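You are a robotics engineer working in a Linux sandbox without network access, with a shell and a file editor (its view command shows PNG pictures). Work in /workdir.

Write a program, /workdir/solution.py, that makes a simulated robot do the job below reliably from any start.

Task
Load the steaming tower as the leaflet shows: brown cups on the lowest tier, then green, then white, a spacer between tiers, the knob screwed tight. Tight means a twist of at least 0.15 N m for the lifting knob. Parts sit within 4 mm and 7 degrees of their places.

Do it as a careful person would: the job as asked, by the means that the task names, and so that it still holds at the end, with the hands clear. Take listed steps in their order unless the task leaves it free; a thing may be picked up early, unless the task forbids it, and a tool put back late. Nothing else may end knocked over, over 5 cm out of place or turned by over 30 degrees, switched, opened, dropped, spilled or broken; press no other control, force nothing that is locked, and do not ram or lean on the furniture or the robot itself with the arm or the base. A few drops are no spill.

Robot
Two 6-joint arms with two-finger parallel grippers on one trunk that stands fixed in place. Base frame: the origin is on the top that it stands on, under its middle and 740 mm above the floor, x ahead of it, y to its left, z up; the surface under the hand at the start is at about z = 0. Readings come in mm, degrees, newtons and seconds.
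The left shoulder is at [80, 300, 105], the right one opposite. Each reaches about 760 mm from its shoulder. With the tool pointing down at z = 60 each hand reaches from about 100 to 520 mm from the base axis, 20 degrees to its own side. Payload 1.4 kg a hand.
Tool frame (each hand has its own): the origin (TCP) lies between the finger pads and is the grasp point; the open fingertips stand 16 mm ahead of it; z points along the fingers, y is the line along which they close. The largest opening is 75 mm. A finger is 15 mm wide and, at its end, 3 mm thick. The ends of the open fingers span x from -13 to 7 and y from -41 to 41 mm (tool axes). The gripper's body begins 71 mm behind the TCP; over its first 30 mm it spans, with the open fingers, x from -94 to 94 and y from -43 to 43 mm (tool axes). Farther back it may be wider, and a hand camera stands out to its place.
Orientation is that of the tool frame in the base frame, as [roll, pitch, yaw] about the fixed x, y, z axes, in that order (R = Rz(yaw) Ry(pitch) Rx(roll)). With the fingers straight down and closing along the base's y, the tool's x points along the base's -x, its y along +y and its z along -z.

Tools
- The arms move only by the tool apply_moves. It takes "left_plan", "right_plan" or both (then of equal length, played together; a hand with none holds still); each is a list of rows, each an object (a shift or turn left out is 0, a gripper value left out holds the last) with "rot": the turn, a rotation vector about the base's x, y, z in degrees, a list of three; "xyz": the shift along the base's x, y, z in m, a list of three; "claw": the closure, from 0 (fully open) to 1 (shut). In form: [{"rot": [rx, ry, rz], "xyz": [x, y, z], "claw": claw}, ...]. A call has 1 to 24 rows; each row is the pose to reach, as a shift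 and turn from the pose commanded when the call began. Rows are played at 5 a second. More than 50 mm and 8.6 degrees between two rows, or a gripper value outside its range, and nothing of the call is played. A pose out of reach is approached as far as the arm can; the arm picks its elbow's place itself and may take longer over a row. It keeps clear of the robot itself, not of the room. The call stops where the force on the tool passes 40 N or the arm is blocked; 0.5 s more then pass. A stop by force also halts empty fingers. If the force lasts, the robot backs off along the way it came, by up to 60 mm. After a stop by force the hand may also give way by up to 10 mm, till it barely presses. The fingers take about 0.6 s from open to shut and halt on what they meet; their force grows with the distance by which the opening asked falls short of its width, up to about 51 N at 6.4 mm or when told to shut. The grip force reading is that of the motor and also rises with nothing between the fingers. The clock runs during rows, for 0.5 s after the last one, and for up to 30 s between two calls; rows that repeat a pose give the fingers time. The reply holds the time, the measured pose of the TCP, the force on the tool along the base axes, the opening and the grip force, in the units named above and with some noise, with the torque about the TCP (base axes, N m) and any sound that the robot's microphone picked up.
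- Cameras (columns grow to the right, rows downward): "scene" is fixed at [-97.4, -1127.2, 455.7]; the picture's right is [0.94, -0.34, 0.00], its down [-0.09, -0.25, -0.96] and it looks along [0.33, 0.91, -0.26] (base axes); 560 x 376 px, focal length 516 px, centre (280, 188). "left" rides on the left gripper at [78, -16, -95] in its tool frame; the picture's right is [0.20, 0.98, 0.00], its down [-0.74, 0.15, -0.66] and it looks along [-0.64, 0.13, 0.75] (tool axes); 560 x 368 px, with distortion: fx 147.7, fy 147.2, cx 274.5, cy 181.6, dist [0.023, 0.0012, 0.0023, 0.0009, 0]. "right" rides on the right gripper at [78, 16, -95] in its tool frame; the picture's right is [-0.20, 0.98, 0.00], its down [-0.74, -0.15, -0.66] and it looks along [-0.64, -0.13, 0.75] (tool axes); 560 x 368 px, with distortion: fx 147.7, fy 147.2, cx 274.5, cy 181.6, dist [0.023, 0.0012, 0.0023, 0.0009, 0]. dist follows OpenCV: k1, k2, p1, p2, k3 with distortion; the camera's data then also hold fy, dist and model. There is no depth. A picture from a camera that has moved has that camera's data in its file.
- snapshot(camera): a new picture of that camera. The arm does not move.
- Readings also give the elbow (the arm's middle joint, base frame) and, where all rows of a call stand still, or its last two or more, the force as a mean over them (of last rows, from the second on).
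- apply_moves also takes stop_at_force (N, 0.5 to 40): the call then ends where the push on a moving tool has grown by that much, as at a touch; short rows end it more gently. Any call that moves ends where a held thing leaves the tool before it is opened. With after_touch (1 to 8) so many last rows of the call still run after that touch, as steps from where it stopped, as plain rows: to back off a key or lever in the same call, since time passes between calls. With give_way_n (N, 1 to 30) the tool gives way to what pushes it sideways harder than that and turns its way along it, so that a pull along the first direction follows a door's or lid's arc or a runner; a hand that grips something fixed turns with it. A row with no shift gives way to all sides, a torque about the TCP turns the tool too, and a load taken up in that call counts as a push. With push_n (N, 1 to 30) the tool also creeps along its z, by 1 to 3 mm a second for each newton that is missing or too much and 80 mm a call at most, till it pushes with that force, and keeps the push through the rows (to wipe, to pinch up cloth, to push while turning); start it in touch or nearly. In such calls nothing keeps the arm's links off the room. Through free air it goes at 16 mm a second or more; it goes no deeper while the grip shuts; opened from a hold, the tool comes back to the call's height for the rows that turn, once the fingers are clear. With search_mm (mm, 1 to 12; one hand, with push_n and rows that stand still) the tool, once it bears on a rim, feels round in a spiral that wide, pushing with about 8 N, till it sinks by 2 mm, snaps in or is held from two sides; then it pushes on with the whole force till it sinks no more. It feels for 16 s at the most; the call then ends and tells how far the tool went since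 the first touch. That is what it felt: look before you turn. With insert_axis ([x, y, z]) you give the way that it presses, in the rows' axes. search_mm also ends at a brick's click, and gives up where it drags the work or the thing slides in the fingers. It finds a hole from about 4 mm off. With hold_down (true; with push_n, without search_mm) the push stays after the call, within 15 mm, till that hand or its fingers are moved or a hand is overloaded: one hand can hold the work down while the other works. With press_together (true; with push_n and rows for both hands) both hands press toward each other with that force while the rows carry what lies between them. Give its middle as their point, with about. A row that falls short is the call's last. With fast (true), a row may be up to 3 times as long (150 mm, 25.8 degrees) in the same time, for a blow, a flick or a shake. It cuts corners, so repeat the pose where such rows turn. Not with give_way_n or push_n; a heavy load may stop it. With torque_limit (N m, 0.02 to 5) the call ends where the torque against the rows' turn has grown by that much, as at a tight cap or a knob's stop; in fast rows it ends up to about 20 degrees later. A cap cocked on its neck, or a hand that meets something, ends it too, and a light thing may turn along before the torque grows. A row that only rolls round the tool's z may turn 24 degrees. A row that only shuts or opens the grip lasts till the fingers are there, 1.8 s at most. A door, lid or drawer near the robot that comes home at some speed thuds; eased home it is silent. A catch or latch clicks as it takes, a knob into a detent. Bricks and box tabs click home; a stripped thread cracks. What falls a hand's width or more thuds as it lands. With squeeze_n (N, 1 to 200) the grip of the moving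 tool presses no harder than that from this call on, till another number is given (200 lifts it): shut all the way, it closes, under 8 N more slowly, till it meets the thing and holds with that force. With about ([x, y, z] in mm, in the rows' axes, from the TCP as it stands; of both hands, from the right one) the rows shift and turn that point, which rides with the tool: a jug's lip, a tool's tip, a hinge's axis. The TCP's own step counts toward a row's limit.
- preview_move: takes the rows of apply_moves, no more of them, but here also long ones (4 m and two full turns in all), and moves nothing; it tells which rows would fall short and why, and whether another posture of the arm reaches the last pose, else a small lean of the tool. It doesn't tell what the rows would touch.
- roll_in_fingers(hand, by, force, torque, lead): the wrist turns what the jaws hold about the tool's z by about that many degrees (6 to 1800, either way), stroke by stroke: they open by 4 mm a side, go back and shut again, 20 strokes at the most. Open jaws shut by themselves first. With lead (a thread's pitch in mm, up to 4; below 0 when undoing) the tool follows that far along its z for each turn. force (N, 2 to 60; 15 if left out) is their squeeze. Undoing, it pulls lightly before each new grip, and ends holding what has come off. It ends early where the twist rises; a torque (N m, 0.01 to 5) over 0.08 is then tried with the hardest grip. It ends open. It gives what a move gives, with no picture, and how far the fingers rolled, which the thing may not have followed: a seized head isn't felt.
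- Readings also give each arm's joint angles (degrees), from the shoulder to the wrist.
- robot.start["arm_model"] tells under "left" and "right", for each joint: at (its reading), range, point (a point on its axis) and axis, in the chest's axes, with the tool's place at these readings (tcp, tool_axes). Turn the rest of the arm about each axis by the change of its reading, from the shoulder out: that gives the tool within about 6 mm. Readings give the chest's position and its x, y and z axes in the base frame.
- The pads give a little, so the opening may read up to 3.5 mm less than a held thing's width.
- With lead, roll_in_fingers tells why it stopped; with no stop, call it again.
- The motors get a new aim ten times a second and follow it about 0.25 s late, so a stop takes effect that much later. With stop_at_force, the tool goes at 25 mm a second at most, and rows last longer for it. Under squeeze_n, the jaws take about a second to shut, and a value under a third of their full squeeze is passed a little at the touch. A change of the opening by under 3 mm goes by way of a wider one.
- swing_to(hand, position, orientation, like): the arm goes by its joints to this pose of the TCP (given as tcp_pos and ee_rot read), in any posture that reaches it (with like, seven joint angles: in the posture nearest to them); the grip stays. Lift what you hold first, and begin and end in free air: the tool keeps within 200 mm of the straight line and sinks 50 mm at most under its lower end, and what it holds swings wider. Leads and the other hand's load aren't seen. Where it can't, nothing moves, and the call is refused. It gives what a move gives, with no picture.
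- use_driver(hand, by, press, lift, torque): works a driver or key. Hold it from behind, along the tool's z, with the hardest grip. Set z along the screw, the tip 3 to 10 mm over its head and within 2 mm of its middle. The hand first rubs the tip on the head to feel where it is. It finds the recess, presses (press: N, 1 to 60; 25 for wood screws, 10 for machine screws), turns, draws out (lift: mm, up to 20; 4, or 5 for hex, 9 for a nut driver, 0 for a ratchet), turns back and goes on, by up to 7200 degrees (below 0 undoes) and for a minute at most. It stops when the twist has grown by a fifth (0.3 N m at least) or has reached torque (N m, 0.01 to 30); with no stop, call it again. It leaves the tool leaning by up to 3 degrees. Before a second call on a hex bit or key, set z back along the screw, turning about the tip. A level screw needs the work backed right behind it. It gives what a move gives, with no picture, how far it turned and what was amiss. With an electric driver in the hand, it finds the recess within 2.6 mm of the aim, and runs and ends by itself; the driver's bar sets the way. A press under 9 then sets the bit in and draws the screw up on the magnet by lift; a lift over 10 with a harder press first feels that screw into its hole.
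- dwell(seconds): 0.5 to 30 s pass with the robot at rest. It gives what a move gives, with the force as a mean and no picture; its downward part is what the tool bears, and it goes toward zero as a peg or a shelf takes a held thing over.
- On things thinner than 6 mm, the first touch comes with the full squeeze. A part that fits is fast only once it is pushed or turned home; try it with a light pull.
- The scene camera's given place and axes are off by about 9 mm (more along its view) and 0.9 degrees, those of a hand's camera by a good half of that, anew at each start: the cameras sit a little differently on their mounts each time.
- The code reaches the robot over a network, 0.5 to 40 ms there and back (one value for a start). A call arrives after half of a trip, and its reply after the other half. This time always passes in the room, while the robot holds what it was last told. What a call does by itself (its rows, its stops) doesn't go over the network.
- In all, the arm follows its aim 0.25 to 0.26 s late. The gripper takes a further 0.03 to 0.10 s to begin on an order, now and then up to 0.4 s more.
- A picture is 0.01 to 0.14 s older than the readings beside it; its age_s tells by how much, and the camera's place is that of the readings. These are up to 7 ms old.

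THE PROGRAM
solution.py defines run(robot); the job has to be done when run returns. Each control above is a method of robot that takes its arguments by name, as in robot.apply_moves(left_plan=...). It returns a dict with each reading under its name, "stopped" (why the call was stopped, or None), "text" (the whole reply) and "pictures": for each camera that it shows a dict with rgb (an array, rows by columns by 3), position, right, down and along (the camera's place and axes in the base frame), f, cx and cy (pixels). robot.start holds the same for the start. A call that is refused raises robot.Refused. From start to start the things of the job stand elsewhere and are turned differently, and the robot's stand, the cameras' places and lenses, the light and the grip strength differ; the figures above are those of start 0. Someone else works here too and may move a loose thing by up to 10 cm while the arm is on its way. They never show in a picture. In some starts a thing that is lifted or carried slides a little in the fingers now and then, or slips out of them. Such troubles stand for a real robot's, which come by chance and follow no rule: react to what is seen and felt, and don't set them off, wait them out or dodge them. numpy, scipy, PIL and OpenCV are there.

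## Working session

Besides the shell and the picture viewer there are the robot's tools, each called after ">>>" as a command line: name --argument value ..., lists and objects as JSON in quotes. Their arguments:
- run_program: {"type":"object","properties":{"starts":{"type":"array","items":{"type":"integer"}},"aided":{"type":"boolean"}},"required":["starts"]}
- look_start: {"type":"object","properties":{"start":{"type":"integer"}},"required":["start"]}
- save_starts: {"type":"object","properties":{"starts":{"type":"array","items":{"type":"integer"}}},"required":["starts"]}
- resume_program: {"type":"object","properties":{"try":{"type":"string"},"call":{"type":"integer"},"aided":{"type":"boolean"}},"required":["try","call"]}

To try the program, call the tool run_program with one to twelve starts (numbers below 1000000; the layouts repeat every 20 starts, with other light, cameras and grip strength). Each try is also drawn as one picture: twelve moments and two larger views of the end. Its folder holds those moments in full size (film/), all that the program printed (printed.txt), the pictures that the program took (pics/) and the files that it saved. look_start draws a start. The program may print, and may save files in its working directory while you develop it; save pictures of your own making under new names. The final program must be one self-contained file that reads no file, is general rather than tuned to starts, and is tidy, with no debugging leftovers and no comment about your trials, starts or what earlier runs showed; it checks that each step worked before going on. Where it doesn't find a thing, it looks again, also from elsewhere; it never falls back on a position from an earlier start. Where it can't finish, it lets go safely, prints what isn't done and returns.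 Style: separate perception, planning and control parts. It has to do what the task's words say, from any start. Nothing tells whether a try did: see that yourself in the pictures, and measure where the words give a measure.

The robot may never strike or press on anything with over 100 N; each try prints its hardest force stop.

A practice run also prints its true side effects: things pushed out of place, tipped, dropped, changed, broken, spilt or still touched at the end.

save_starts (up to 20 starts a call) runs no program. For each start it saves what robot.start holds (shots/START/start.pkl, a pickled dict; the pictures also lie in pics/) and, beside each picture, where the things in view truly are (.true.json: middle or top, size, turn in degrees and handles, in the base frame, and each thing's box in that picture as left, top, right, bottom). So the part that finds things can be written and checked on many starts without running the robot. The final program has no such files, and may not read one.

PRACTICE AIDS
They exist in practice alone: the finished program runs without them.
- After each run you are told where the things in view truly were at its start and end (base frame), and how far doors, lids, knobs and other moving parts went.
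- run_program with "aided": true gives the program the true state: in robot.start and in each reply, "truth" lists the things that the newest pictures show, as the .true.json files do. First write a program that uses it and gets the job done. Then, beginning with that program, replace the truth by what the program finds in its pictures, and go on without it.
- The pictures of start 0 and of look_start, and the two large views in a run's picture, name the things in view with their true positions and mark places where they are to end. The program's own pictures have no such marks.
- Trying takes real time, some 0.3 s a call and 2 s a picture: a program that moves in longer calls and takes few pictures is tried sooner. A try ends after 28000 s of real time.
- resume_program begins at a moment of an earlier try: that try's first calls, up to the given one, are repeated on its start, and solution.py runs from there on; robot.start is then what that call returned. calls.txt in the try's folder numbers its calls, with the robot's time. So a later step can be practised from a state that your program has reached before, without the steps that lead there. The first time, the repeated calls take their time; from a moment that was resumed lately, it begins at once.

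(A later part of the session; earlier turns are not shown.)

```bash
cd /workdir; cat src/40_plan.py
```

```text
# ======================================================================================
# Planning
# ======================================================================================


class Hitch(Exception):
    """A step did not work out; it can be tried again after a new look."""


class NoWay(Hitch):
    """A move cannot be planned, so nothing has moved."""


@dataclass(frozen=True)
class Grip:
    height: float       # of the pinch, over the part's face
    depth: float        # of the pinch, ahead of the TCP
    width: float
    opening: float
    squeeze: float      # N


GRIPS = {**dict.fromkeys(CUPS, Grip(-2.5, 8.0, 52.0, 70.0, 14.0)),
         "spacer": Grip(-5.0, 9.0, 20.5, 42.0, 30.0),
         "tier": Grip(HUB_TOP - 3.5, 10.0, 24.0, 44.0, 200.0),
         "knob": Grip(-9.0, 8.0, 28.5, 48.0, 30.0)}
LOW_GRIPS = {**dict.fromkeys(CUPS, Grip(-10.0, 11.5, 52.0, 70.0, 14.0)),    # for parts that have fallen over
             "spacer": Grip(-13.0, 10.0, 20.5, 42.0, 20.0),
             "tier": GRIPS["tier"],
             "knob": Grip(-9.0, 11.0, 28.5, 48.0, 20.0)}
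PINCH_X = -1.0
TILTS = np.arange(-25, 41, 5) * DEG
YAWS = np.arange(48) * np.pi / 24
HOVER = 40.0
RELEASE = 12.0      # how much the jaws open to let go
JOINT_MARGIN = 1.5 * DEG
# The mast and each arm's first link, as cylinders (x, y, radius, top).
ROBOT_CYLINDERS = [(0, 0, 50, 140), (0, 0, 30, 900),
                   *((*shoulder(hand)[:2], *size) for hand in SIDE for size in ((58, 150), (46, 200)))]


def raised(pose, by):
    return shift(z=by) @ pose


def pinch(kind, tilt):
    """A part's pose in the tool frame when it is pinched with the hand tilted about the jaws' line."""
    grip = GRIPS[kind]
    return shift(PINCH_X, 0, grip.depth) @ turn(Y, tilt - np.pi) @ shift(z=-grip.height)


def stance_of(hand, pose):
    """A tool pose as bearing, distance and height from the arm's foot, then roll, tilt and bank."""
    out = pose[:2, 3] - shoulder(hand)[:2]
    bearing = np.arctan2(out[1], out[0])
    angles = Rotation.from_matrix((turn(Z, -bearing) @ pose @ turn(Y, np.pi))[:3, :3]).as_euler("ZYX")
    return np.r_[bearing, norm(out), pose[2, 3], angles * [1, -1, 1]]


def pose_of(hand, stances):
    bearing, distance, height, roll, tilt, bank = np.moveaxis(np.asarray(stances, float), -1, 0)
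    poses = turn(Z, bearing + roll) @ turn(Y, -tilt) @ turn(X, bank) @ turn(Y, np.pi)
    poses[..., :3, 3] = np.stack([distance * np.cos(bearing), distance * np.sin(bearing), height], axis=-1)
    return shift(*shoulder(hand)[:2]) @ poses


def reach(model, poses, most_lean=0.0):
    """Joint angles for a list of poses, each leaning outward as little as it must; NaN if none do."""
    leans = np.arange(0, most_lean + 1e-6, 0.5 * DEG)[:, None]
    out = poses[:, :2, 3] - shoulder(model.hand)[:2]
    bearing = turn(Z, np.arctan2(out[:, 1], out[:, 0]))
    options = bearing @ turn(Y, -leans) @ inverse(bearing) @ poses
    options[..., :3, 3] = poses[:, :3, 3]
    joints = model.joints(options)
    fits = within_limits(joints, JOINT_MARGIN)
    return np.where(fits.any(0)[:, None], joints[fits.argmax(0), range(len(poses))], np.nan)


def nodded(joints, by):
    """Joint angles with the tool raised by the shoulder alone."""
    return joints - np.eye(6)[1] * by / (norm(chain(joints)[:2, 3]) - SHOULDER_OFFSET)


def surface(pieces, pitch=9.0):
    """Points spread over the faces of convex pieces."""
    points = []
    for corners in pieces:
        for a, b, c in corners[ConvexHull(corners).simplices]:
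            count = int(max(norm(b - a), norm(c - a)) / pitch * 2) + 1
            points += [a + (i * (b - a) + j * (c - a)) / count for i in range(count + 1) for j in range(count + 1 - i)]
    points = np.vstack([*pieces, points])
    return points[np.unique((points / pitch).round(), axis=0, return_index=True)[1]]


@functools.cache
def hand_surface(hand, opening):
    return surface(hand_pieces(hand, opening))


def load_surface(load):
    """Points on the underside and sides of a held part, in the tool frame."""
    radius, foot = RADIUS[load.kind], -FACE[load.kind]
    under = grid(radius, 7).reshape(-1, 3)
    under = under[norm(under) < (0.6 * radius if load.kind in CUPS else radius)] + [0, 0, foot]
    return carry(load.pose, np.vstack([under, radius * compass(48) + [0, 0, foot / 2], shell(load.kind)]))


class Space:
    """The obstacles at one moment."""

    def __init__(self, world, without=()):
        self.room, self.post = world.room, carry(world.tower.pose, np.array([0, 0, STUD_TOP]))
        self.cylinders = np.array(ROBOT_CYLINDERS + [
            (*part.pose[:2, 3], radius, part.pose[2, 3] + top)
            for part in world.parts() if part not in without for radius, top in part.cylinders()], np.float32)

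    def distance(self, points, ease=0.0):
        """From points to the nearest obstacle; the table and the discs count as lower by ease."""
        x, y, z = np.moveaxis(points, -1, 0).astype(np.float32)
        nearest = np.minimum(self.room.clearance(points), z + ease)
        for cx, cy, radius, top in self.cylinders:
            if max(x.min() - cx, cx - x.max(), y.min() - cy, cy - y.max()) < radius + 55 and z.min() < top + 55:
                above = z - top + (ease if radius == RADIUS["tier"] else 0)
                nearest = np.minimum(nearest, np.maximum(np.sqrt((x - cx) ** 2 + (y - cy) ** 2) - radius, above))
        return nearest

    def spare(self, model, joints, opening, load=None):
        """For each posture, the room left round hand and load beyond the least that they need."""
        local = hand_surface(model.hand, 4 * round(opening / 4))
        need, ease = 2 + 0.035 * norm(local), np.maximum(16 - 0.4 * norm(local - [0, 0, 16]), 0)
        if load:
            local = np.vstack([local, load_surface(load)])
            need, ease = (np.pad(a, (0, len(local) - len(a)), constant_values=v) for a, v in ((need, 2), (ease, 0)))
        spare, valid = np.full(len(joints), -np.inf), np.isfinite(joints).all(1)
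        if valid.any():
            tools = model.tool(joints[valid])
            points = local @ tools[:, :3, :3].transpose(0, 2, 1) + tools[:, None, :3, 3]
            spare[valid] = np.minimum((self.distance(points, ease) - need).min(1),
                                      self.distance(forearm(model.hand, joints[valid])).min(1) - 45)
        return spare

    def crowding(self, model, joints, load=None):
        """How deep hand and load are in the zone where the post may be if the tower has been moved."""
        local = np.vstack(hand_pieces(model.hand, 60) + ([load_surface(load)] if load else []))
        tools = model.tool(joints)
        points = local @ tools[:, :3, :3].transpose(0, 2, 1) + tools[:, None, :3, 3] - self.post
        return np.maximum(np.minimum(110 - norm(points[..., :2]), 18 - points[..., 2]).max(1), 0)


def forearm(hand, joints):
    """Points along the forearm and wrist."""
    q = joints.T
    elbow = (shift(*shoulder(hand)) @ turn(Z, q[0]) @ shift(SHOULDER_OFFSET) @ turn(Y, q[1])
             @ shift(*UPPER_ARM) @ turn(Y, q[2]))
    frames = [elbow @ shift(FOREARM[0], 0, z) for z in np.linspace(40, FOREARM[2], 6)]
    frames += [frames[-1] @ turn(Y, q[3]) @ shift(x, 0, WRIST[2]) for x in (0, -45)]
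    return np.stack([frame[:, :3, 3] for frame in frames], axis=1)


def trace(model, stances, most_lean):
    """Joint angles in small steps along a line of stances."""
    line = []
    for a, b in zip(stances, stances[1:]):
        length = max(abs(b - a) * [max(a[1], b[1]), 1, 1, 100, 100, 100])
        line.append(np.linspace(a, b, int(np.ceil(length / 10)) + 1)[1:])
    return reach(model, pose_of(model.hand, np.vstack([*line, stances[-1:]])), most_lean)


def most_lean(load):
    return (15 if load and load.kind in CUPS else 25 if load else 40) * DEG


def routes(first, last):
    """Lines of stances that lead from one stance to another."""
    yield [first, last]
    for share in (0, 0.3, 0.6):
        via = np.r_[first[:2] + share * (last - first)[:2], min(first[2], last[2]), last[3:]]
        yield [first, via, last]
        yield [first, via, np.r_[via[:2], last[2:]], last]
    for inward, low in itertools.product((600, 400, 320, 240, 170), (0, 100, 135, 170, 200)):
        high = max(low, first[2], last[2])
        ends = [np.r_[end[:2], max(end[2], min(high, 720 - 1.2 * end[1])), end[3:]] for end in (first, last)]
        inner = [np.r_[end[0], np.clip(end[1], 170, inward), high, end[3:]] for end in (first, last)]
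        if low in (0, high):
            yield [first, ends[0], *inner, ends[1], last]
            yield [first, *inner, last]
        else:
            # Some turns of the hand are within the wrist's range only low down.
            turns = [[np.r_[place[:2], low, end[3:]] for end in (first, last)] for place in inner]
            yield [first, *turns[0], np.r_[inner[0][:3], last[3:]], inner[1], last]
            yield [first, inner[0], np.r_[inner[1][:3], first[3:]], *turns[1], last]


def plan_route(space, model, start, goal, opening, load=None, wary=True):
    """A clear way between two tool poses, as joint angles; a load is carried low, and a wary
    way keeps wide of the post. If need be, it begins and ends with a step aside."""
    first, last = stance_of(model.hand, start), stance_of(model.hand, goal)
    best, least, cramped = None, np.inf, 2000
    for asides in itertools.product((0, -70, 70), repeat=2):
        for route in routes(*(end + np.eye(6)[0] * aside / end[1] for end, aside in zip((first, last), asides))):
            joints = trace(model, np.array([first, *route, last]), most_lean(load))
            if np.isnan(joints).any():
                continue
            cost = np.maximum(model.tool(joints)[:, 2, 3] * bool(load) / 80, 1) ** 2
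            cost = cost.sum() + wary * space.crowding(model, joints, load).sum() / 10
            if cost < least:
                spare = space.spare(model, joints, opening, load)
                steps = np.arange(len(joints))
                wanted = np.minimum(np.minimum(spare[0] + 2 * steps, spare[-1] + 2 * steps[::-1]), 18)
                cost += 3 * np.maximum(wanted - spare, 0).sum() + cramped * (spare < np.minimum(wanted - 3, 5)).any()
                if cost < least and (spare > np.minimum(wanted - 3, 0)).all():
                    best, least = joints, cost
        if least < cramped and asides[1] >= 0:
            break
    if best is None:
        raise NoWay("no clear way was found")
    return best


def plan_viewpoint(space, model, view, tower, tried, opening, load):
    """A pose near the first one tried from where the camera sees the tower past hand and load."""
    poses = np.array([shift(*way) @ tried[0] for far in (35, 70, 130, 170, 210) for way in far * compass(16)])
    poses[:, 2, 3] = max(tried[0][2, 3], 178)
    joints = reach(model, poses, most_lean(load))
    view, best, least = copy.copy(view), tried[0], np.inf
    for k in np.flatnonzero(space.spare(model, joints, opening, load) > 12):
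        view.camera = model.camera(joints[k])
        vents = view.sample(tower.pose @ tower.deck(), VENTS[None])[1].sum()
        apart = [norm((poses[k] - pose)[:2, 3]) for pose in tried]
        cost = apart[0] + norm(view.eye(tower.pose)[:2]) - 25 * min(vents, 16)
        if min(apart) > 30 * len(tried) and cost < least:
            best, least = poses[k], cost
    return best


def plan_inspection(space, model, place):
    """Up to three poses from where the camera sees a place closely, from different sides."""
    stances = [np.r_[stance_of(model.hand, shift(*place + aside))[:2], height, roll, 0, 0]
               for aside in np.vstack([np.zeros(3), 45 * compass(6), 90 * compass(8), 150 * compass(8)])
               for height in (100, 140, 180) for roll in np.arange(-90, 91, 30) * DEG]
    joints = reach(model, pose_of(model.hand, stances), most_lean(None))
    usable = np.flatnonzero(space.spare(model, joints, 70) > 12)
    if not len(usable):
        return []
    tools, eyes = model.tool(joints[usable]), model.camera(joints[usable])[:, :3, 3]
    x, y, z = np.einsum("ki,kij->jk", place - eyes, tools[:, :3, :3])
    past_fingers = (abs(x / z + 0.38) < 0.14) & (abs(y / z) < 0.5)
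    hidden = np.clip(1 - space.distance(np.linspace(place, eyes, 16)[3:]).min(0) / 25, 0, 1)
    costs = norm(place - eyes) + 500 * ~past_fingers + 300 * hidden + 20 * space.crowding(model, joints[usable])
    ways, chosen = (place - eyes) / norm(place - eyes)[:, None], set()
    for _ in range(3):
        chosen.add(usable[costs.argmin()])
        costs += 400 * np.maximum(1 - norm(ways - ways[costs.argmin()]) / 0.65, 0)
    return pose_of(model.hand, sorted((stances[k] for k in chosen), key=lambda stance: stance[3]))


def approach_costs(space, model, tools, rise, opening):
    """How awkward it is to come straight down to each tool pose from so far above; inf if impossible."""
    shape, tools = tools.shape[:-2], tools.reshape(-1, 4, 4)
    joints = np.array([reach(model, raised(tools, by), lean) for by, lean in rise])
    joints[:, np.isnan(joints).any(axis=(0, 2))] = np.nan
    spare = np.full(len(tools), np.inf)
    for level in joints:
        alive = spare > 0
        spare[alive] = np.minimum(spare[alive], space.spare(model, level[alive], opening))
    margin = np.minimum(joints[0] - JOINT_LOW, JOINT_HIGH - joints[0]).min(1)
    cost = (np.maximum(12 - spare, 0) ** 2 / 12 + np.maximum(6 - margin / DEG, 0) + abs(joints[0, :, 5])
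            + np.maximum(68 - joints[..., 2].min(0) / DEG, 0) ** 2 / 150)
    return np.where(spare > 0, cost, np.inf).reshape(shape)


TABLE_RISE = ((0, 0), (HOVER, 8 * DEG))


def release_height(kind, seat, hold):
    """How far over its seat a part must be let go, because the post would meet the gripper's body."""
    if kind in CUPS or kind == "knob":
        return 0.0
    headroom = (hold[2, 3] + 61) / abs(hold[2, 2]) - 3 * abs(hold[0, 2]) - 7
    return max(STUD_TOP - headroom - seat[2, 3], 0.0)


def contact_height(kind, seat):
    """How far over its seat a part first needs to be exactly in line."""
    return 0.0 if kind in CUPS else (STUD_TOP if kind == "knob" else POST_TOP) + FACE[kind] - seat[2, 3]


def entry_height(kind, seat):
    """How far over its seat a part hangs clear of the tower."""
    return 32.0 if kind in CUPS else STUD_TOP + FACE[kind] + 6 - seat[2, 3]


def tower_rise(kind, seat, hold, reserve=0.0):
    """The heights over a seat that a part passes, and how much it may lean there."""
    lean = 0 if reserve else 2.5 * DEG
    return ((release_height(kind, seat, hold) - reserve / 2, lean), (contact_height(kind, seat) + reserve, lean),
            (entry_height(kind, seat) + reserve, lean + (8 if kind in CUPS else 4) * DEG))


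def tools_at(pose, holds):
    """The tool poses, for each yaw, that have a part at a pose."""
    return pose @ turn(Z, YAWS) @ inverse(holds)[..., None, :, :]


def elbow_room(space, points):
    """The level distance from places on the table to the nearest obstacle."""
    x, y, radius, _ = space.cylinders.T
    return np.minimum(space.room.clearance(points * [1, 1, 0]),
                      (norm(points[:, None, :2] - np.c_[x, y]) - radius).min(1))


def free_places(space, kind, count, hands, near=()):
    """Roomy places on the table, those first that suit some hands and are near some points."""
    points = grid(460, 20).reshape(-1, 3) + [300, 0, 0]
    room = elbow_room(space, points) - RADIUS[kind]
    cost = (sum(abs(norm((points - shoulder(hand))[:, :2]) - 300) for hand in hands)
            + sum(norm((points - point)[:, :2]) for point in near) - 4 * np.minimum(room, 50))
    chosen = []
    for k in np.argsort(cost):
        if len(chosen) < count and room[k] > 12 and all(norm(points[k] - other) > 70 for other in chosen):
            chosen.append(points[k])
    return chosen


@dataclass
class Transfer:
    cost: float = np.inf
    hand: str = None
    part: Part = None
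    hold: np.ndarray = None     # the part's pose in the tool frame
    seat: np.ndarray = None     # on the tower, in its frame
    spot: np.ndarray = None     # on the table, where it cannot go there in one move


class Planner:
    """Chooses the part, hand, grasp and seat for the next part of a kind."""

    def __init__(self, world, models, kind, failed=()):
        self.world, self.models, self.kind, self.failed = world, models, kind, failed
        self.holds = pinch(kind, TILTS)
        eyes = (turn(Z, YAWS) @ inverse(self.holds)[:, None])[..., :2, :]
        self.grasp_costs = {}
        for hand in models:
            # A tier is best held so that the camera looks at the tower through one of its holes.
            x, y = np.moveaxis(eyes @ MOUNT[hand][:, 3], -1, 0)
            blindness = (kind == "tier") * 1.5 * (1 - np.cos(4 * np.arctan2(y, x)))
            self.grasp_costs[hand] = (TILTS[:, None] / (10 * DEG) - 0.6) ** 2 + blindness

    def table_costs(self, hand, pose, without):
        return approach_costs(Space(self.world, without), self.models[hand], tools_at(pose, self.holds),
                              TABLE_RISE, GRIPS[self.kind].opening)

    def pick_costs(self, hand, part):
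        """As table_costs, shunning grasps that hide the part from the camera or are like those that failed."""
        costs, tools = self.table_costs(hand, part.pose, [part]), tools_at(part.pose, self.holds)
        sight = np.linspace(part.pose[:3, 3], (raised(tools, HOVER) @ MOUNT[hand])[..., :3, 3], 12)[3:]
        costs += 10 * (Space(self.world, [part]).distance(sight).min(0) < 8)
        for failed_hand, grasp in self.failed:
            unlike = norm(gap(grasp, tools.reshape(-1, 4, 4)) / np.repeat([30, 0.4], 3))
            costs += 25 * (failed_hand == hand) * np.exp(-unlike ** 2).reshape(costs.shape)
        return costs

    def seat_costs(self, hand, seat, without):
        space, pose = Space(self.world, without), self.world.tower.pose @ seat
        return np.array([approach_costs(space, self.models[hand], tools_at(pose, hold),
                                        tower_rise(self.kind, seat, hold, 4), GRIPS[self.kind].width + RELEASE)
                         for hold in self.holds])

    def best_ending(self, costs):
        """The least cost of putting down each grasp; a tier fits in four turns, the others in any."""
        ways = 4 if self.kind == "tier" else len(YAWS)
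        return np.tile(costs.reshape(len(TILTS), ways, -1).min(1), ways)

    def transfer(self, hand, part, costs, **target):
        costs = costs + self.grasp_costs[hand]
        tilt, yaw = np.unravel_index(costs.argmin(), costs.shape)
        return Transfer(costs[tilt, yaw], hand, part, self.holds[tilt] @ turn(Z, -YAWS[yaw]), **target)

    def choose(self):
        """The next transfer, leaving seats for the other parts that they too can reach."""
        parts, seats = self.world.sure(self.kind), self.world.tower.seats(self.kind)
        picks = {(hand, part): self.pick_costs(hand, part) for hand in self.models for part in parts}
        ends = {(hand, k): self.best_ending(self.seat_costs(hand, seat, []))
                for hand in self.models for k, seat in enumerate(seats)}
        direct = {(part, k): min((self.transfer(hand, part, picks[hand, part] + ends[hand, k], seat=seat)
                                  for hand in self.models), key=lambda move: move.cost)
                  for part in parts for k, seat in enumerate(seats)}
        order = min(itertools.permutations(range(len(seats)), len(parts)), default=[0] * len(parts),
                    key=lambda order: sum(min(direct[pair].cost, 40) for pair in zip(parts, order)))
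        best = min((direct[pair] for pair in zip(parts, order)), key=lambda move: move.cost, default=Transfer())
        for part, k in zip(parts, order):
            if best.cost > 22:
                best = min(best, self.relay(part, k, picks, ends), key=lambda move: move.cost)
        if np.isinf(best.cost):
            raise NoWay(f"no {self.kind} is within reach")
        return best

    def relay(self, part, seat, picks, ends):
        """A transfer to a place on the table from where a second one reaches the seat."""
        best = Transfer()
        hands = [*self.models, min(self.models, key=lambda hand: picks[hand, part].min())]
        for place in free_places(Space(self.world, [part]), self.kind, 8, hands):
            spot = upright(place, FACE[self.kind])
            there = {hand: self.table_costs(hand, spot, [part]) for hand in self.models}
            for step in range(0, len(YAWS) // 4, 2) if self.kind == "tier" else [0]:
                turned = {hand: np.roll(costs, -step, axis=1) for hand, costs in there.items()}
                onward = min(self.transfer(hand, part, turned[hand] + ends[hand, seat]).cost for hand in self.models)
                for hand in self.models:
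                    costs = picks[hand, part] + self.best_ending(turned[hand]) + onward + 12
                    move = self.transfer(hand, part, costs, spot=spot @ turn(Z, YAWS[step]))
                    best = min(best, move, key=lambda move: move.cost)
        return best


ATTITUDES = (turn(Z, YAWS)[:, None] @ turn(Y, np.arange(130, 231, 5) * DEG)).reshape(-1, 4, 4)     # with level jaws


def plan_gathering(space, model, part):
    """The cost and the tool pose for taking a fallen part, with the fingers as nearly along its axis as may be."""
    grip = LOW_GRIPS[part.kind]
    tools = shift(*carry(part.pose, np.array([0, 0, grip.height]))) @ ATTITUDES @ shift(-PINCH_X, 0, -grip.depth)
    axis = part.pose[:3, 2] @ tools[:, :3, :3]
    costs = (approach_costs(space, model, tools, TABLE_RISE, grip.opening)
             + 400 * abs(axis[:, 1]) + 100 * np.arccos(np.clip(-axis[:, 2], -1, 1)))
    return costs.min(), tools[costs.argmin()]


def plan_standing(space, model, load, places):
    """The pose in which to leave a held part at one of some places, as nearly upright as the hand can tilt."""
    poses = ATTITUDES @ load.pose
    axes = poses[:, :3, 2]
    poses[:, :3, 3] = axes * FACE[load.kind] / 2 + np.outer(rest_height(load.kind, axes), [0, 0, 1])
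    leans, best, least = np.arccos(np.clip(axes[:, 2], -1, 1)), None, np.inf
    for rank, place in enumerate(places):
        there = shift(*place[:2]) @ poses
        costs = approach_costs(space, model, there @ inverse(load.pose), TABLE_RISE, GRIPS[load.kind].opening)
        # A part that is left lying will have to be taken again with the opposite tilt.
        by_yaw = costs.reshape(len(YAWS), -1)
        again = np.minimum(by_yaw[:, ::-1], np.roll(by_yaw, len(YAWS) // 2, axis=0)).ravel()
        costs += rank + 100 * leans + np.minimum(again, 20) * (leans > 45 * DEG)
        if costs.min() < least:
            best, least = there[costs.argmin()], costs.min()
    if best is None:
        raise NoWay("no free place is in reach")
    return best


def plan_feeling(space, model, tower, seat):
    """A tool pose, in the tower's frame, whose jaws would pinch a spacer on a seat."""
    tools = tools_at(seat, pinch("spacer", TILTS)).reshape(-1, 4, 4)
    rise = ((0, 0), (25, 0), (entry_height("spacer", seat), 6 * DEG))
    costs = approach_costs(space, model, tower.pose @ tools, rise, GRIPS["spacer"].opening)
    if np.isinf(costs.min()):
        raise NoWay("the post cannot be felt")
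    return tools[costs.argmin()]


def plan_stroke(space, model, knob, hold):
    """The longest clockwise run of tool poses through which a grasp can turn the knob."""
    middle = -stance_of(model.hand, knob @ inverse(hold))[3]
    tools = knob @ turn(Z, middle + np.arange(110, -111, -5) * DEG) @ inverse(hold)
    free = np.all([space.spare(model, reach(model, raised(tools, by)), GRIPS["knob"].opening) > -3
                   for by in (2, -3)], axis=0)
    runs = ndimage.label(free)[0]
    return tools[free & (runs == np.bincount(runs, free).argmax())]


def plan_twisting(space, models, knob, favourite):
    """The hand and the grasp that allow long strokes with little tilt."""
    def merit(hand, tilt):
        stroke = 5 * DEG * len(plan_stroke(space, models[hand], knob, pinch("knob", tilt)))
        return stroke - 2 * abs(tilt) + 10 * (hand == favourite and stroke > 60 * DEG)

    hand, tilt = max(itertools.product(models, TILTS), key=lambda choice: merit(*choice))
    return hand, pinch("knob", tilt)


def plan_setting(space, model, load, poses, rise):
    """Of the poses where a held part may go, and its turns there, the easiest."""
    yaws = YAWS[::len(YAWS) // 4] if load.kind == "tier" else YAWS
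    goals = np.array(poses)[:, None] @ turn(Z, yaws)
    costs = approach_costs(space, model, goals @ inverse(load.pose), rise, GRIPS[load.kind].width + RELEASE)
    costs += 8 * (np.arange(len(poses)) > 0)[:, None]
    k, yaw = np.unravel_index(costs.argmin(), costs.shape)
    if np.isinf(costs[k, yaw]):
        raise NoWay(f"the {load.kind}'s place is out of reach with this grasp")
    return k, yaws[yaw]
```

```bash
cd /workdir; cat src/50_control.py
```

```text
# ======================================================================================
# Control
# ======================================================================================

MISS_WEIGHTS = np.array([1, 1, 0.4, 0.5 / DEG, 0.5 / DEG, 0.6 / DEG])


class Arm:
    """Moves one arm along joint paths, leading each joint by what friction and load hold it back."""

    STIFFNESS = np.repeat([80.0, 10.0], 3)      # N m per radian of lead
    FRICTION = np.repeat([0.54, 0.09], 3)       # N m, without load
    JERK = np.array([0.06, 0.09, 0.12, 0.1, 0.1, 0.1]) * DEG
    FULL_OPENING, ROWS, ROW_SHIFT, ROW_TURN = 75.0, 24, 48.0, 8.4 * DEG

    def __init__(self, robot, hand):
        self.robot, self.hand = robot, hand
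        self.read(robot.start)
        self.aim = self.joints.copy()
        self.bias, self.drag = np.zeros(6), np.zeros(6)
        self.model = ArmModel(hand, self.joints)
        self.load = None        # the held part, with its pose in the tool frame
        self.source = None      # where that part was taken
        self.shut = False

    def read(self, reply):
        pose = shift(*reply[f"{self.hand}_tcp_pos"])
        pose[:3, :3] = Rotation.from_euler("xyz", reply[f"{self.hand}_ee_rot"], degrees=True).as_matrix()
        self.joints = backward(self.hand, pose)
        self.opening = reply[f"{self.hand}_width"]
        self.reply = reply

    @property
    def tool(self):
        return self.model.tool(self.joints, self.joints - self.aim)

    def holding_at(self, pose):
        """The tool pose that has the held part at a pose."""
        return pose @ inverse(self.load.pose)

    def swing(self, aim):
        """Goes to joint angles through free air, which also makes the commanded pose known."""
        pose = forward(self.hand, aim)
        angles = Rotation.from_matrix(pose[:3, :3]).as_euler("xyz", degrees=True)
        self.read(self.robot.swing_to(hand=self.hand, position=pose[:3, 3].tolist(), orientation=angles.tolist()))
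        self.aim = np.array(self.joints if self.reply["stopped"] else aim)

    def play(self, aims, opening=None, **options):
        start, poses = forward(self.hand, self.aim), forward(self.hand, np.array(aims))
        spins = Rotation.from_matrix(poses[:, :3, :3] @ start[:3, :3].T).as_rotvec(degrees=True)
        rows = [{"xyz": ((pose - start)[:3, 3] / 1000).tolist(), "rot": spin.tolist()}
                for pose, spin in zip(poses, spins)]
        if opening is not None:
            for row, width in zip(rows, np.broadcast_to(opening, len(rows))):
                row["claw"] = float(np.clip(1 - width / self.FULL_OPENING, 0, 1))
        self.read(self.robot.apply_moves(**{f"{self.hand}_plan": rows}, **options))
        way_back, self.aim = [*aims[::-1], self.aim], np.array(aims[-1])
        stopped = self.reply["stopped"]
        if stopped or "out of reach" in self.reply["text"]:
            self.retake(way_back)
        if self.load and (self.opening < 0.7 * GRIPS[self.load.kind].width or "left the tool" in (stopped or "")):
            kind, self.load = self.load.kind, None
            raise Hitch(f"the {kind} has left the fingers")
        if stopped:
            raise Hitch(stopped)

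    def retake(self, way_back=()):
        """Makes the commanded pose known again after the robot has changed it."""
        for aim in (self.joints + self.band(self.joints)[0], *way_back):
            with contextlib.suppress(self.robot.Refused):
                if norm((chain(aim) - chain(self.joints))[:3, 3]) < 50:
                    return self.swing(aim)
        self.aim = self.joints.copy()

    def band(self, joints):
        """Middle and half width of the leads at which the joints stay at rest."""
        heights = chain(joints[..., None, :] + 1e-3 * np.eye(7, 6, -1))[..., 2, 3]
        burden = (WEIGHT[self.load.kind] if self.load else 0) * (heights[..., :1] - heights[..., 1:])
        friction = self.FRICTION + 0.14 * abs(gravity_torques(joints) + burden)
        return self.bias - burden / self.STIFFNESS, self.drag + friction / self.STIFFNESS

    def leads(self, joints):
        """How far the command must be ahead of each step of a path; idle joints are eased off."""
        middle, half = self.band(self.joints)
        ways = [np.clip((self.aim - self.joints - middle) / half, -0.35, 0.35)]
        for step in np.diff(joints, axis=0, prepend=[self.joints]):
            ways.append(np.clip(ways[-1] + step / (0.04 * DEG), -1, 1))
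        middle, half = self.band(joints)
        return middle + np.array(ways[1:]) * half, ways[-1]

    def follow(self, path, pace=1.0, free=True, **options):
        """Moves along a joint path, easing in and out, and comes to rest.

        What a move through free air leaves undone corrects the later leads."""
        path = np.vstack([self.joints, path])
        if np.isnan(path).any():
            raise Hitch("a pose is out of reach")
        along = np.r_[0, np.cumsum(self.strides(forward(self.hand, path)) + 1e-9)]
        for count in range(int(1.3 * along[-1] / pace) + 1, self.ROWS - 1):
            speed = np.minimum(np.minimum(np.arange(count) + 1, np.arange(count)[::-1] + 0.4), 3)
            stops = along[-1] * np.cumsum(speed) / speed.sum()
            joints = np.array([np.interp(stops, along, angles) for angles in path.T]).T
            leads, ways = self.leads(joints)
            aims = np.clip(joints + leads, JOINT_LOW, JOINT_HIGH)
            if self.strides(forward(self.hand, np.vstack([self.aim, aims]))).max() < 1:
                self.play([*aims, aims[-1], aims[-1]], **options)
                undone = np.clip(joints[-1] - self.joints, -DEG, DEG) * (free & (abs(ways) == 1))
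                self.bias = np.clip(self.bias + 0.2 * undone, -0.6 * DEG, 0.6 * DEG)
                self.drag = np.clip(self.drag + 0.1 * undone * ways, -0.25 * DEG, 0.6 * DEG)
                return
        middle = np.array([np.interp(along[-1] / 2, along, angles) for angles in path.T])
        self.follow([*path[1:][along[1:] < along[-1] / 2], middle], pace, free, **options)
        self.follow(path[along > along[-1] / 2], pace, free, **options)

    def strides(self, poses):
        """The steps between poses, in rows of the greatest length."""
        steps = gap(poses[:-1], poses[1:])
        return np.maximum(norm(steps[:, :3]) / self.ROW_SHIFT, norm(steps[:, 3:]) / self.ROW_TURN)

    def miss(self, pose, tool=None):
        """The shift of the held part's foot (or the TCP) and the turn by which the tool is off a pose."""
        tool = self.tool if tool is None else tool
        point = self.load.pose @ [0, 0, -FACE[self.load.kind], 1] if self.load else np.eye(4)[3]
        spin = Rotation.from_matrix((tool @ inverse(pose))[..., :3, :3]).as_rotvec()
        return np.concatenate([((tool - pose) @ point)[..., :3], spin], axis=-1)

    def posture(self, pose, lean):
        """Joint angles for a tool pose. Joints move in jerks, so as few as possible are stirred."""
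        joints = reach(self.model, pose[None], lean)[0]
        if np.isnan(joints).any():
            raise Hitch("a pose is out of reach")
        misses = self.miss(pose, self.model.tool(joints + 1e-4 * np.eye(7, 6, -1))) * MISS_WEIGHTS
        effect, rest = (misses[1:] - misses[0]).T / 1e-4, np.r_[misses[0, :3], 0, 0, 0]
        here, options = self.joints + self.model.play(self.joints - self.aim), []
        for stirred in map(np.array, itertools.product((False, True), repeat=6)):
            step = np.where(stirred, 0, here - joints)
            step[stirred] = np.linalg.lstsq(effect[:, stirred], -rest - effect @ step, rcond=None)[0]
            cost = ((rest + effect @ step) ** 2).sum() + ((effect * self.JERK * stirred) ** 2).sum()
            goal = joints + step - self.model.play(np.sign(here - joints - step))
            options.append((cost, np.where(stirred, goal, self.joints)))
        return min(options, key=lambda option: option[0])[1]

    def glide(self, pose, pace=0.25, lean=3 * DEG, free=True):
        """Moves straight to a tool pose."""
        step = gap(self.tool, pose)
        shares = np.linspace(0, 1, int(norm(step[:3]) / 12) + 2)[1:]
        path = reach(self.model, np.array([self.tool @ twist(share * step) for share in shares]), 40 * DEG)
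        self.follow([*path[:-1], self.posture(pose, lean)], pace, free)

    def settle(self, pose, within, tries=4, lean=3 * DEG):
        """Glides to a pose and corrects until the miss is small."""
        for _ in range(tries):
            if norm((self.miss(pose) * MISS_WEIGHTS)[[0, 1, 2, 5]]) > within:
                self.glide(pose, lean=lean)
        if norm(self.miss(pose)[:3]) > 8:
            raise Hitch("the hand does not get to its place")

    def nod(self, by, free=True):
        """Raises or lowers the tool by the shoulder alone, which keeps all other joints exactly in place."""
        self.follow([nodded(self.joints, by)], 0.2, free)

    def feel_down(self):
        """Presses down lightly and feels round until the held part sinks."""
        self.read(self.robot.apply_moves(**{f"{self.hand}_plan": [{}] * 2}, push_n=6, search_mm=4,
                                         insert_axis=[0, 0, -1]))
        self.retake()

    def wind(self, tools, twists):
        """Turns the tool through poses, a little at a time, adding the twist that each step takes to
        a list. Ends, and tells so, when that has grown to a tight screw's and stays there."""
        path = reach(self.model, tools, 3 * DEG)

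        def is_tight(stretch):
            self.follow(stretch, free=False)
            twists.append((self.reply[f"{self.hand}_torque"][2] + (self.STIFFNESS * (self.aim - self.joints))[5]) / 2)
            grown = np.array(twists[-3:]) - np.median(twists)
            return grown[-1] > 1.5 * TIGHT or grown.min() > TIGHT

        return any(is_tight(path[k:k + 3]) and is_tight(path[k + 3:k + 4]) for k in range(1, len(path) - 3, 3))

    def rise(self, by):
        self.glide(raised(self.tool, by), pace=0.3, lean=most_lean(self.load))

    def open(self, opening):
        """Opens the jaws gently, or sets their width."""
        self.load, self.shut = None, False
        if abs(opening - self.opening) > 3:
            self.play([self.aim] * 2, opening)

    def let_go(self):
        if self.shut:
            self.open(max(self.opening, GRIPS["spacer"].width) + RELEASE + 1)

    def hold(self, kind, pose):
        """Notes that the shut jaws hold a part, which they have centred."""
        self.load, self.source = Part(kind, inverse(self.tool) @ pose), pose[:3, 3]
        self.load.pose[1, 3] = 0

    def close(self, squeeze):
        self.shut = True
        self.play([self.aim] * 3, 0.0, squeeze_n=squeeze)

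    def shoot(self):
        picture = self.robot.snapshot(camera=self.hand)["pictures"][self.hand]
        return Shot(self.hand, picture["rgb"], self.joints, self.joints - self.aim, self.opening)
```

```bash
cd /workdir; cat src/60_job.py
```

```text
# ======================================================================================
# The job
# ======================================================================================

LEAFLET = ([CUPS[0]] * 4 + ["spacer", "tier"] + [CUPS[1]] * 4 + ["spacer", "tier"] + [CUPS[2]] * 4 + ["knob"])

# Looks over the table: bearing (toward the other arm), distance and roll of the hand.
SURVEY = ((-60, 260, -75), (-25, 260, -75), (10, 260, -75), (45, 260, -75), (60, 370, 0), (30, 370, 0),
          (0, 370, 0), (-30, 370, 0), (-10, 280, 75), (25, 280, 75), (60, 280, 75), (40, 215, 0), (-5, 215, 0))
PARK = (-50, 215, 0)
SURVEY_HEIGHT = 185.0
TRIES = 10      # for each step of the leaflet


def lookout(hand, bearing, distance, roll):
    return pose_of(hand, [bearing * DEG * SIDE[hand], distance, SURVEY_HEIGHT, roll * DEG * SIDE[hand], 0, 0])


class Job:
    def __init__(self, robot):
        self.arms = {hand: Arm(robot, hand) for hand in SIDE}
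        self.models = {hand: arm.model for hand, arm in self.arms.items()}
        self.lenses = {hand: Lens(robot.start["pictures"][hand]) for hand in SIDE}
        self.tables = {}
        self.world = World()
        self.active = self.arms["right"]        # the other arm is parked
        self.failed = []                        # hand and grasp of each transfer that went wrong
        self.twists = [0.15]                    # what each step of turning the knob took, after a first guess
        self.hitches = (Hitch, robot.Refused, np.linalg.LinAlgError)

    # ---- Looking

    def view(self, shot):
        model = self.models[shot.hand]
        view = View(shot.rgb, self.lenses[shot.hand], self.tables[shot.hand], model.camera(shot.joints, shot.lag))
        view.hide(model.tool(shot.joints, shot.lag), hand_pieces(shot.hand, shot.opening)[:-2])
        return view

    def look(self, arm):
        return self.view(arm.shoot())

    def sweep(self, arm, aside):
        """Pictures of the table from high above."""
        shots = []
        arm.swing(reach(arm.model, raised(arm.tool, SURVEY_HEIGHT - arm.tool[2, 3])[None], 40 * DEG)[0])
        for stance in (*np.add(SURVEY, [aside, 0, 0]), PARK):
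            arm.follow(reach(arm.model, lookout(arm.hand, *stance)[None], 40 * DEG))
            shots.append(arm.shoot())
        self.tables[arm.hand] = np.median([table_colour(shot.rgb) for shot in shots], axis=0)
        return shots

    def survey(self):
        """Looks over the table with both hands, calibrates the arms and maps the parts and the room."""
        shots = []
        for aside in (0, -15):
            shots += [shot for arm in self.arms.values() for shot in self.sweep(arm, aside)]
            for first_pass in (True, False):
                for shot in shots:
                    shot.sightings = find_landmarks(self.view(shot))
                calibrate(self.models, shots)
                for hand in self.arms if first_pass else ():
                    fit_mount(self.models[hand], self.lenses[hand], [shot for shot in shots if shot.hand == hand])
            self.world = World()
            if self.world.chart([self.view(shot) for shot in shots]):
                return
        raise Hitch("the tower was not found")

    def peek(self, arm, poses):
        """Views from those of some poses that can be reached."""
        views = []
        for pose in poses:
            with contextlib.suppress(NoWay):
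                self.travel(arm, self.overlook(arm, pose))
                views.append(self.look(arm))
                self.world.update(views[-1])
        return views

    def inspect(self, place):
        """Close views of a place from three sides."""
        def strain(arm):
            return max(abs(norm((place - shoulder(arm.hand))[:2]) - 310), 110) - 40 * (arm is self.active)

        arm = min(self.arms.values(), key=strain)
        return self.peek(arm, plan_inspection(Space(self.world), arm.model, place))

    def search(self, kind):
        """Looks for the parts of a kind whose place is not known: under the hand, wherever something
        like one shows, and all over the table. Gives one that has fallen over, if it finds one."""
        world, under = self.world, self.active.tool[:3, 3]
        origin = np.r_[under[:2], world.tower.floor(under) + FACE[kind] / 2]
        arms = sorted(self.arms.values(), key=lambda arm: arm is not self.active)
        lookouts = [(arm, [lookout(arm.hand, *stance)]) for arm in arms for stance in SURVEY]
        hints, visited = [origin], []
        while world.lacks(kind):
            hints = [part.pose[:3, 3] for part in world.loose(kind) if part.votes == 1] + hints
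            hints = [hint for hint in hints if all(norm((hint - place)[:2]) > 45 for place in visited)]
            if hints and len(visited) < 20:
                visited.append(hints[0])
                views = self.inspect(hints[0])
            elif lookouts:
                views = self.peek(*lookouts.pop(0))
            else:
                break
            world.tower.admit(views, kind)
            for pose in find_fallen(views, kind, world) if world.lacks(kind) else ():
                if len(views) > 1 and norm((middle_of(kind, pose) - visited[-1])[:2]) < 60:
                    return Part(kind, pose)
                hints.append(middle_of(kind, pose))
            hints.sort(key=lambda hint: norm(hint - origin))
        return None

    def feel_for_spacer(self, arm):
        """Shuts the jaws round the post to tell whether a lost spacer has dropped onto it."""
        tower, grip = self.world.tower, GRIPS["spacer"]
        seat = tower.seats("spacer")[0]
        tool, entry = plan_feeling(Space(self.world), arm.model, tower, seat), entry_height("spacer", seat)
        self.travel(arm, raised(tower.pose @ tool, entry), wary=False)
        arm.open(grip.opening)
        tower.track(self.look(arm), widely=False)
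        arm.settle(tower.pose @ tool, 2.0)
        arm.close(8.0)
        if abs(arm.opening - grip.width) < 3:
            tower.stack.append(Part("spacer", seat))
        arm.let_go()
        arm.glide(raised(tower.pose @ tool, entry), pace=0.4, lean=15 * DEG)

    def check_load(self, arm):
        """Measures how the held part lies in the fingers. Gives the view, with that part masked."""
        view, load = self.look(arm), arm.load
        load.pose = inverse(arm.tool) @ refit(view, load.kind, arm.tool @ load.pose, SLIDING)
        view.hide(arm.tool @ load.pose, load.corners(), windows=load.windows())
        return view

    def find_tower(self, arm, view):
        """Finds the tower in a view, or else from other places nearby."""
        tower, tried = self.world.tower, [arm.tool]
        while not tower.track(view):
            if len(tried) > 4:
                raise Hitch("the tower is not in view")
            tried.append(plan_viewpoint(Space(self.world), arm.model, view, tower, tried, arm.opening, arm.load))
            self.travel(arm, tried[-1])
            view = self.check_load(arm) if arm.load else self.look(arm)

    # ---- Moving

    def travel(self, arm, goal, wary=True, short=0.0):
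        """Takes the hand through free air, to a goal or some way short of it, after parking the other arm."""
        if arm is not self.active:
            self.park()
        self.active = arm
        route = plan_route(Space(self.world), arm.model, arm.tool, goal, arm.opening, arm.load, wary)
        far = np.flatnonzero(norm(arm.model.tool(route)[:, :2, 3] - goal[:2, 3]) >= short)
        arm.follow(route[:far.max(initial=0) + 1], 0.8 if arm.load else 1.0)

    def park(self):
        self.travel(self.active, lookout(self.active.hand, *PARK))

    def overlook(self, arm, pose):
        """The lowest pose over a given one that is safe even if the tower has been moved."""
        poses = np.array([raised(pose, by) for by in range(0, 150, 10)])
        joints = reach(arm.model, poses, most_lean(arm.load))
        valid = np.isfinite(joints).all(1)
        if not valid.any():
            raise NoWay("a pose is out of reach")
        return poses[valid][Space(self.world).crowding(arm.model, joints[valid], arm.load).argmin()]

    # ---- Picking up

    def confirm(self, arm, part, may_be_hidden=False):
        """Looks at a part again; it and the tower must be where the plan had them."""
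        before = np.array([part.pose[:3, 3], self.world.tower.pose[:3, 3]])
        seen = self.world.update(self.look(arm))
        if part not in (self.world.candidates if may_be_hidden else seen):
            self.world.doubt(part)
            raise Hitch(f"the {part.kind} is not where it was")
        if norm(before - [part.pose[:3, 3], self.world.tower.pose[:3, 3]]).max() > 8:
            raise Hitch(f"the {part.kind} or the tower has moved")

    def check_room(self, arm, pose, without=()):
        spare = Space(self.world, without).spare(arm.model, reach(arm.model, pose[None], 8 * DEG), arm.opening, arm.load)
        if spare[0] < -3:
            raise Hitch("something is in the way")

    def pick(self, arm, part, hold):
        grip, yaw = GRIPS[part.kind], yaw_of(part.pose)

        def grasp():
            return part.pose @ turn(Z, yaw + wrap(yaw_of(part.pose) - yaw, QUARTER) - yaw_of(part.pose)) @ inverse(hold)

        self.travel(arm, self.overlook(arm, raised(grasp(), HOVER)))
        arm.open(grip.opening)
        if arm.tool[2, 3] > grasp()[2, 3] + HOVER + 15:
            self.confirm(arm, part, may_be_hidden=True)
            self.travel(arm, raised(grasp(), HOVER), wary=False)
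        self.confirm(arm, part)
        self.check_room(arm, grasp(), [part])
        arm.settle(raised(grasp(), 16), 2.0)
        arm.settle(grasp(), 1.0, tries=2)
        part.pose = refit(self.look(arm), part.kind, part.pose, LEVEL)
        arm.settle(grasp(), 1.5, tries=2)
        arm.close(grip.squeeze)
        self.world.forget(part)
        if abs(arm.opening - grip.width + 1) > 4.5:
            raise Hitch(f"the fingers missed the {part.kind}")
        arm.hold(part.kind, refit(self.look(arm), part.kind, grasp() @ hold, LEVEL))
        arm.rise(HOVER + 5)
        self.check_load(arm)

    def right(self, part):
        """Takes a fallen part and stands it on the table."""
        grip = LOW_GRIPS[part.kind]
        self.world.forget_unsure(part.kind)
        ways = {arm: plan_gathering(Space(self.world), arm.model, part) for arm in self.arms.values()}
        arm = min(ways, key=lambda arm: ways[arm][0] - 15 * (arm is self.active))
        cost, grasp = ways[arm]
        if np.isinf(cost):
            raise NoWay(f"the fallen {part.kind} is out of reach")
        self.travel(arm, self.overlook(arm, raised(grasp, HOVER)))
        arm.open(grip.opening)
        self.travel(arm, raised(grasp, HOVER), wary=False)
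        arm.settle(raised(grasp, 24), 2.0)
        arm.settle(grasp, 1.5, tries=2)
        arm.close(grip.squeeze)
        if arm.opening < 0.7 * grip.width:
            raise Hitch(f"the fingers missed the fallen {part.kind}")
        arm.hold(part.kind, part.pose)
        arm.rise(HOVER)
        self.put_away(arm)

    # ---- Putting down

    def put_away(self, arm):
        """Stands the held part on a free place near where it was taken."""
        space = Space(self.world)
        places = free_places(space, arm.load.kind, 18, [arm.hand], [arm.source])
        if elbow_room(space, arm.source[None])[0] > RADIUS[arm.load.kind] + 1:
            places.append(arm.source)
        self.set_down(arm, plan_standing(space, arm.model, arm.load, places))

    def set_down(self, arm, spot):
        """Puts the held part on the table, in a given pose."""
        self.travel(arm, self.overlook(arm, arm.holding_at(raised(spot, HOVER))))
        self.world.update(self.check_load(arm))
        self.check_room(arm, arm.holding_at(raised(spot, 8)))
        self.travel(arm, arm.holding_at(raised(spot, HOVER)), wary=False)
        arm.settle(arm.holding_at(raised(spot, 6)), 2.0)
        arm.glide(arm.holding_at(raised(spot, -1)), free=False)
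        self.world.candidates.append(Part(arm.load.kind, upright(spot[:2, 3], FACE[arm.load.kind], yaw_of(spot))))
        arm.let_go()
        arm.rise(HOVER)
        self.world.update(self.look(arm))

    def over(self, arm, seat, height):
        """The tool pose that has the held part at a height over a seat."""
        return arm.holding_at(raised(self.world.tower.pose @ seat, height))

    def bring(self, arm, seats):
        """Carries the held part to just over a seat. Gives that seat, turned as the part will be."""
        tower, load = self.world.tower, arm.load
        for _ in range(4):
            planned = tower.pose
            k, yaw = plan_setting(Space(self.world), arm.model, load, [planned @ seat for seat in seats],
                                  tower_rise(load.kind, seats[0], load.pose))
            seat = seats[k] @ turn(Z, yaw)
            entry = entry_height(load.kind, seat)
            self.travel(arm, self.over(arm, seat, entry + 8), wary=False, short=RADIUS[load.kind] + 65)
            if not tower.track(self.check_load(arm)):
                self.travel(arm, self.overlook(arm, self.over(arm, seat, entry + 8)))
                self.find_tower(arm, self.check_load(arm))
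            if norm(((tower.pose - planned) @ seat)[:3, 3]) < 8:
                self.travel(arm, self.over(arm, seat, entry + 8), wary=False)
                tower.track(self.check_load(arm), widely=False)
                return seat
        raise Hitch("the tower keeps moving")

    def thread(self, arm, seat):
        """Lowers the held part until the post, or the stud, is felt to have entered it."""
        contact, entry = contact_height(arm.load.kind, seat), entry_height(arm.load.kind, seat)
        sink = 3.5 if arm.load.kind == "knob" else 6.0
        for _ in range(4):
            goal = self.over(arm, seat, contact)
            hover = nodded(reach(arm.model, goal[None], 5 * DEG)[0], entry - contact)
            if np.isnan(hover).any():
                break
            arm.settle(arm.model.tool(hover), 1.0, lean=5 * DEG)
            arm.nod(-sink - 5 - arm.miss(goal)[2], free=False)
            if arm.miss(goal)[2] > -sink:
                arm.nod(-8, free=False)
            if arm.miss(goal)[2] > -sink:
                arm.feel_down()
            self.check_load(arm)
            miss = arm.miss(self.over(arm, seat, contact))
            if miss[2] < -sink and norm(miss[:2]) < 7:
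                return
            arm.rise(entry - contact - miss[2])
            self.world.tower.track(self.check_load(arm))
        raise Hitch(f"the {arm.load.kind} does not go on")

    def lower(self, arm, seat):
        """Takes the held part down to its seat, or as near as the hand can go."""
        kind = arm.load.kind
        lowest = release_height(kind, seat, arm.load.pose)
        if kind in CUPS:
            arm.settle(self.over(arm, seat, 8), 1.0)
        for _ in range(3):
            arm.glide(self.over(arm, seat, lowest), free=False)
            self.check_load(arm)
            miss = arm.miss(self.over(arm, seat, lowest))
            if max(norm(miss[:2]), miss[2]) < (4 if kind in CUPS else 8):
                return
        raise Hitch(f"the {kind} does not reach its seat")

    def place(self, arm, seats):
        """Puts the held part on the tower."""
        tower, kind = self.world.tower, arm.load.kind
        seat = self.bring(arm, seats)
        if kind not in CUPS:
            self.thread(arm, seat)
        if kind == "knob":
            hold, arm.load = arm.load.pose, None
            tower.stack.append(Part(kind, seat))
            self.stroke(arm, hold)
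            return
        self.lower(arm, seat)
        away = self.over(arm, seat, entry_height(kind, seat) - 10 * (kind not in CUPS))
        tower.stack.append(Part(kind, seat))
        arm.let_go()
        arm.glide(away, pace=0.4, lean=15 * DEG)
        view = self.look(arm)
        self.world.update(view)
        if kind != "spacer" and not tower.bears(view, kind, seat):      # a spacer was felt to be on the post
            tower.stack.pop()
            raise Hitch(f"the {kind} is not seen on its seat")

    # ---- Screwing

    def stroke(self, arm, hold):
        """Turns the knob as far as one grasp can; tells whether it has become tight."""
        tower, grip = self.world.tower, GRIPS["knob"]
        turns = len(self.twists) / 24
        knob = raised(tower.pose @ tower.stack[-1].pose, max(THREAD_LENGTH - PITCH * turns, 2))
        tools = plan_stroke(Space(self.world), arm.model, knob, hold)
        if not len(tools):
            raise NoWay("the knob is out of reach")
        here = norm(gap(arm.tool, tools)[:, 3:]).argmin()
        if arm.shut:
            tools = tools[here:]
        elif norm((arm.tool - tools[here])[:2, 3]) > 10:
            self.travel(arm, raised(tools[here], 30), wary=False)
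            self.find_tower(arm, self.look(arm))
            return False
        else:
            arm.open(grip.opening)
            arm.follow(reach(arm.model, tools[here::-1], 3 * DEG))
            arm.settle(tools[0], 1.2)
            arm.close(grip.squeeze)
            if abs(arm.opening - grip.width) > 4:
                tower.stack.pop()
                raise Hitch("the knob is not on the stud")
        tight = arm.wind(raised(tools, -5), self.twists)
        arm.open(grip.opening)
        tower.track(self.look(arm))
        return tight

    def tighten(self):
        tower = self.world.tower
        seat = tower.stack[-1].pose
        hand, hold = plan_twisting(Space(self.world), self.models, raised(tower.pose @ seat, THREAD_LENGTH),
                                   self.active.hand)
        arm = self.arms[hand]
        if not any(self.stroke(arm, hold) for _ in range(40)):
            raise Hitch("the knob does not get tight")
        arm.rise(25)
        view = self.look(arm)
        tower.track(view)
        if SEAT_TOLERANCE < tower.misfit(view, "knob", seat) < np.inf:
            raise Hitch("the knob binds before it is home")
        tower.tight = True

    # ---- The whole job

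    def add(self, kind):
        """Takes the next step toward having one more part of a kind on the tower."""
        missing = self.world.missing(kind)
        if kind == "spacer" and self.world.lacks(kind) and self.world.tower.floor(self.active.tool[:3, 3]):
            self.feel_for_spacer(self.active)
        fallen = self.search(kind)
        if fallen:
            self.right(fallen)
        elif self.world.missing(kind) == missing:
            self.transfer(Planner(self.world, self.models, kind, self.failed).choose())

    def transfer(self, move):
        arm, seats = self.arms[move.hand], self.world.tower.seats(move.part.kind)
        self.failed.append((move.hand, move.part.pose @ inverse(move.hold)))
        self.pick(arm, move.part, move.hold)
        if move.seat is None:
            _, yaw = plan_setting(Space(self.world), arm.model, arm.load, [move.spot], TABLE_RISE)
            self.set_down(arm, move.spot @ turn(Z, yaw))
        else:
            self.place(arm, sorted(seats, key=lambda seat: abs(seat - move.seat).sum()))
        self.failed.pop()

    def recover(self):
        """Gets the hand free after a hitch, putting down what it holds."""
        arm = self.active
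        if not arm.load:
            arm.let_go()
        near_tower = norm((arm.tool - self.world.tower.pose)[:2, 3]) < 100
        arm.rise(max((170 if near_tower else 80) - arm.tool[2, 3], 0))
        if arm.load:
            self.put_away(arm)
        self.world.update(self.look(arm))

    def work(self):
        """Takes the leaflet's steps in turn, trying each again after a hitch."""
        tower, tries, troubled = self.world.tower, collections.Counter(), False
        while not tower.tight and tries[len(tower.stack)] < TRIES:
            step = len(tower.stack)
            tries[step] += 1
            try:
                if troubled:
                    self.recover()
                if step < len(LEAFLET):
                    self.add(LEAFLET[step])
                else:
                    self.tighten()
                troubled = False
            except self.hitches as hitch:
                print(f"Step {step + 1}: {hitch}.")
                troubled = True

    def shed(self):
        """Lowers a part that could not be put away onto whatever is under it, and lets go."""
        arm = self.active
        if arm.load:
            poses = np.array([raised(arm.tool, -by) for by in range(0, 200, 3)])
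            joints = reach(arm.model, poses[1:], most_lean(arm.load))
            free = Space(self.world).spare(arm.model, joints, arm.opening, arm.load) > -2
            arm.glide(poses[free.argmin()], lean=most_lean(arm.load), free=False)
            arm.let_go()
            arm.rise(HOVER)

    def leave(self):
        """Leaves the hands empty and clear of the work."""
        for step in (self.recover, self.shed, self.park) if self.world.tower else ():
            with contextlib.suppress(*self.hitches):
                step()

    def undone(self):
        tower = self.world.tower or Tower(None)
        return [f"put on a {kind}" for kind in LEAFLET[len(tower.stack):]] + ["tighten the knob"] * (not tower.tight)


def run(robot):
    job = Job(robot)
    try:
        job.survey()
        job.work()
    except job.hitches as hitch:
        print(f"Survey: {hitch}.")
    finally:
        job.leave()
        print(f"Not done: {', '.join(job.undone())}." if job.undone() else "The tower is loaded and its knob is tight.")
```

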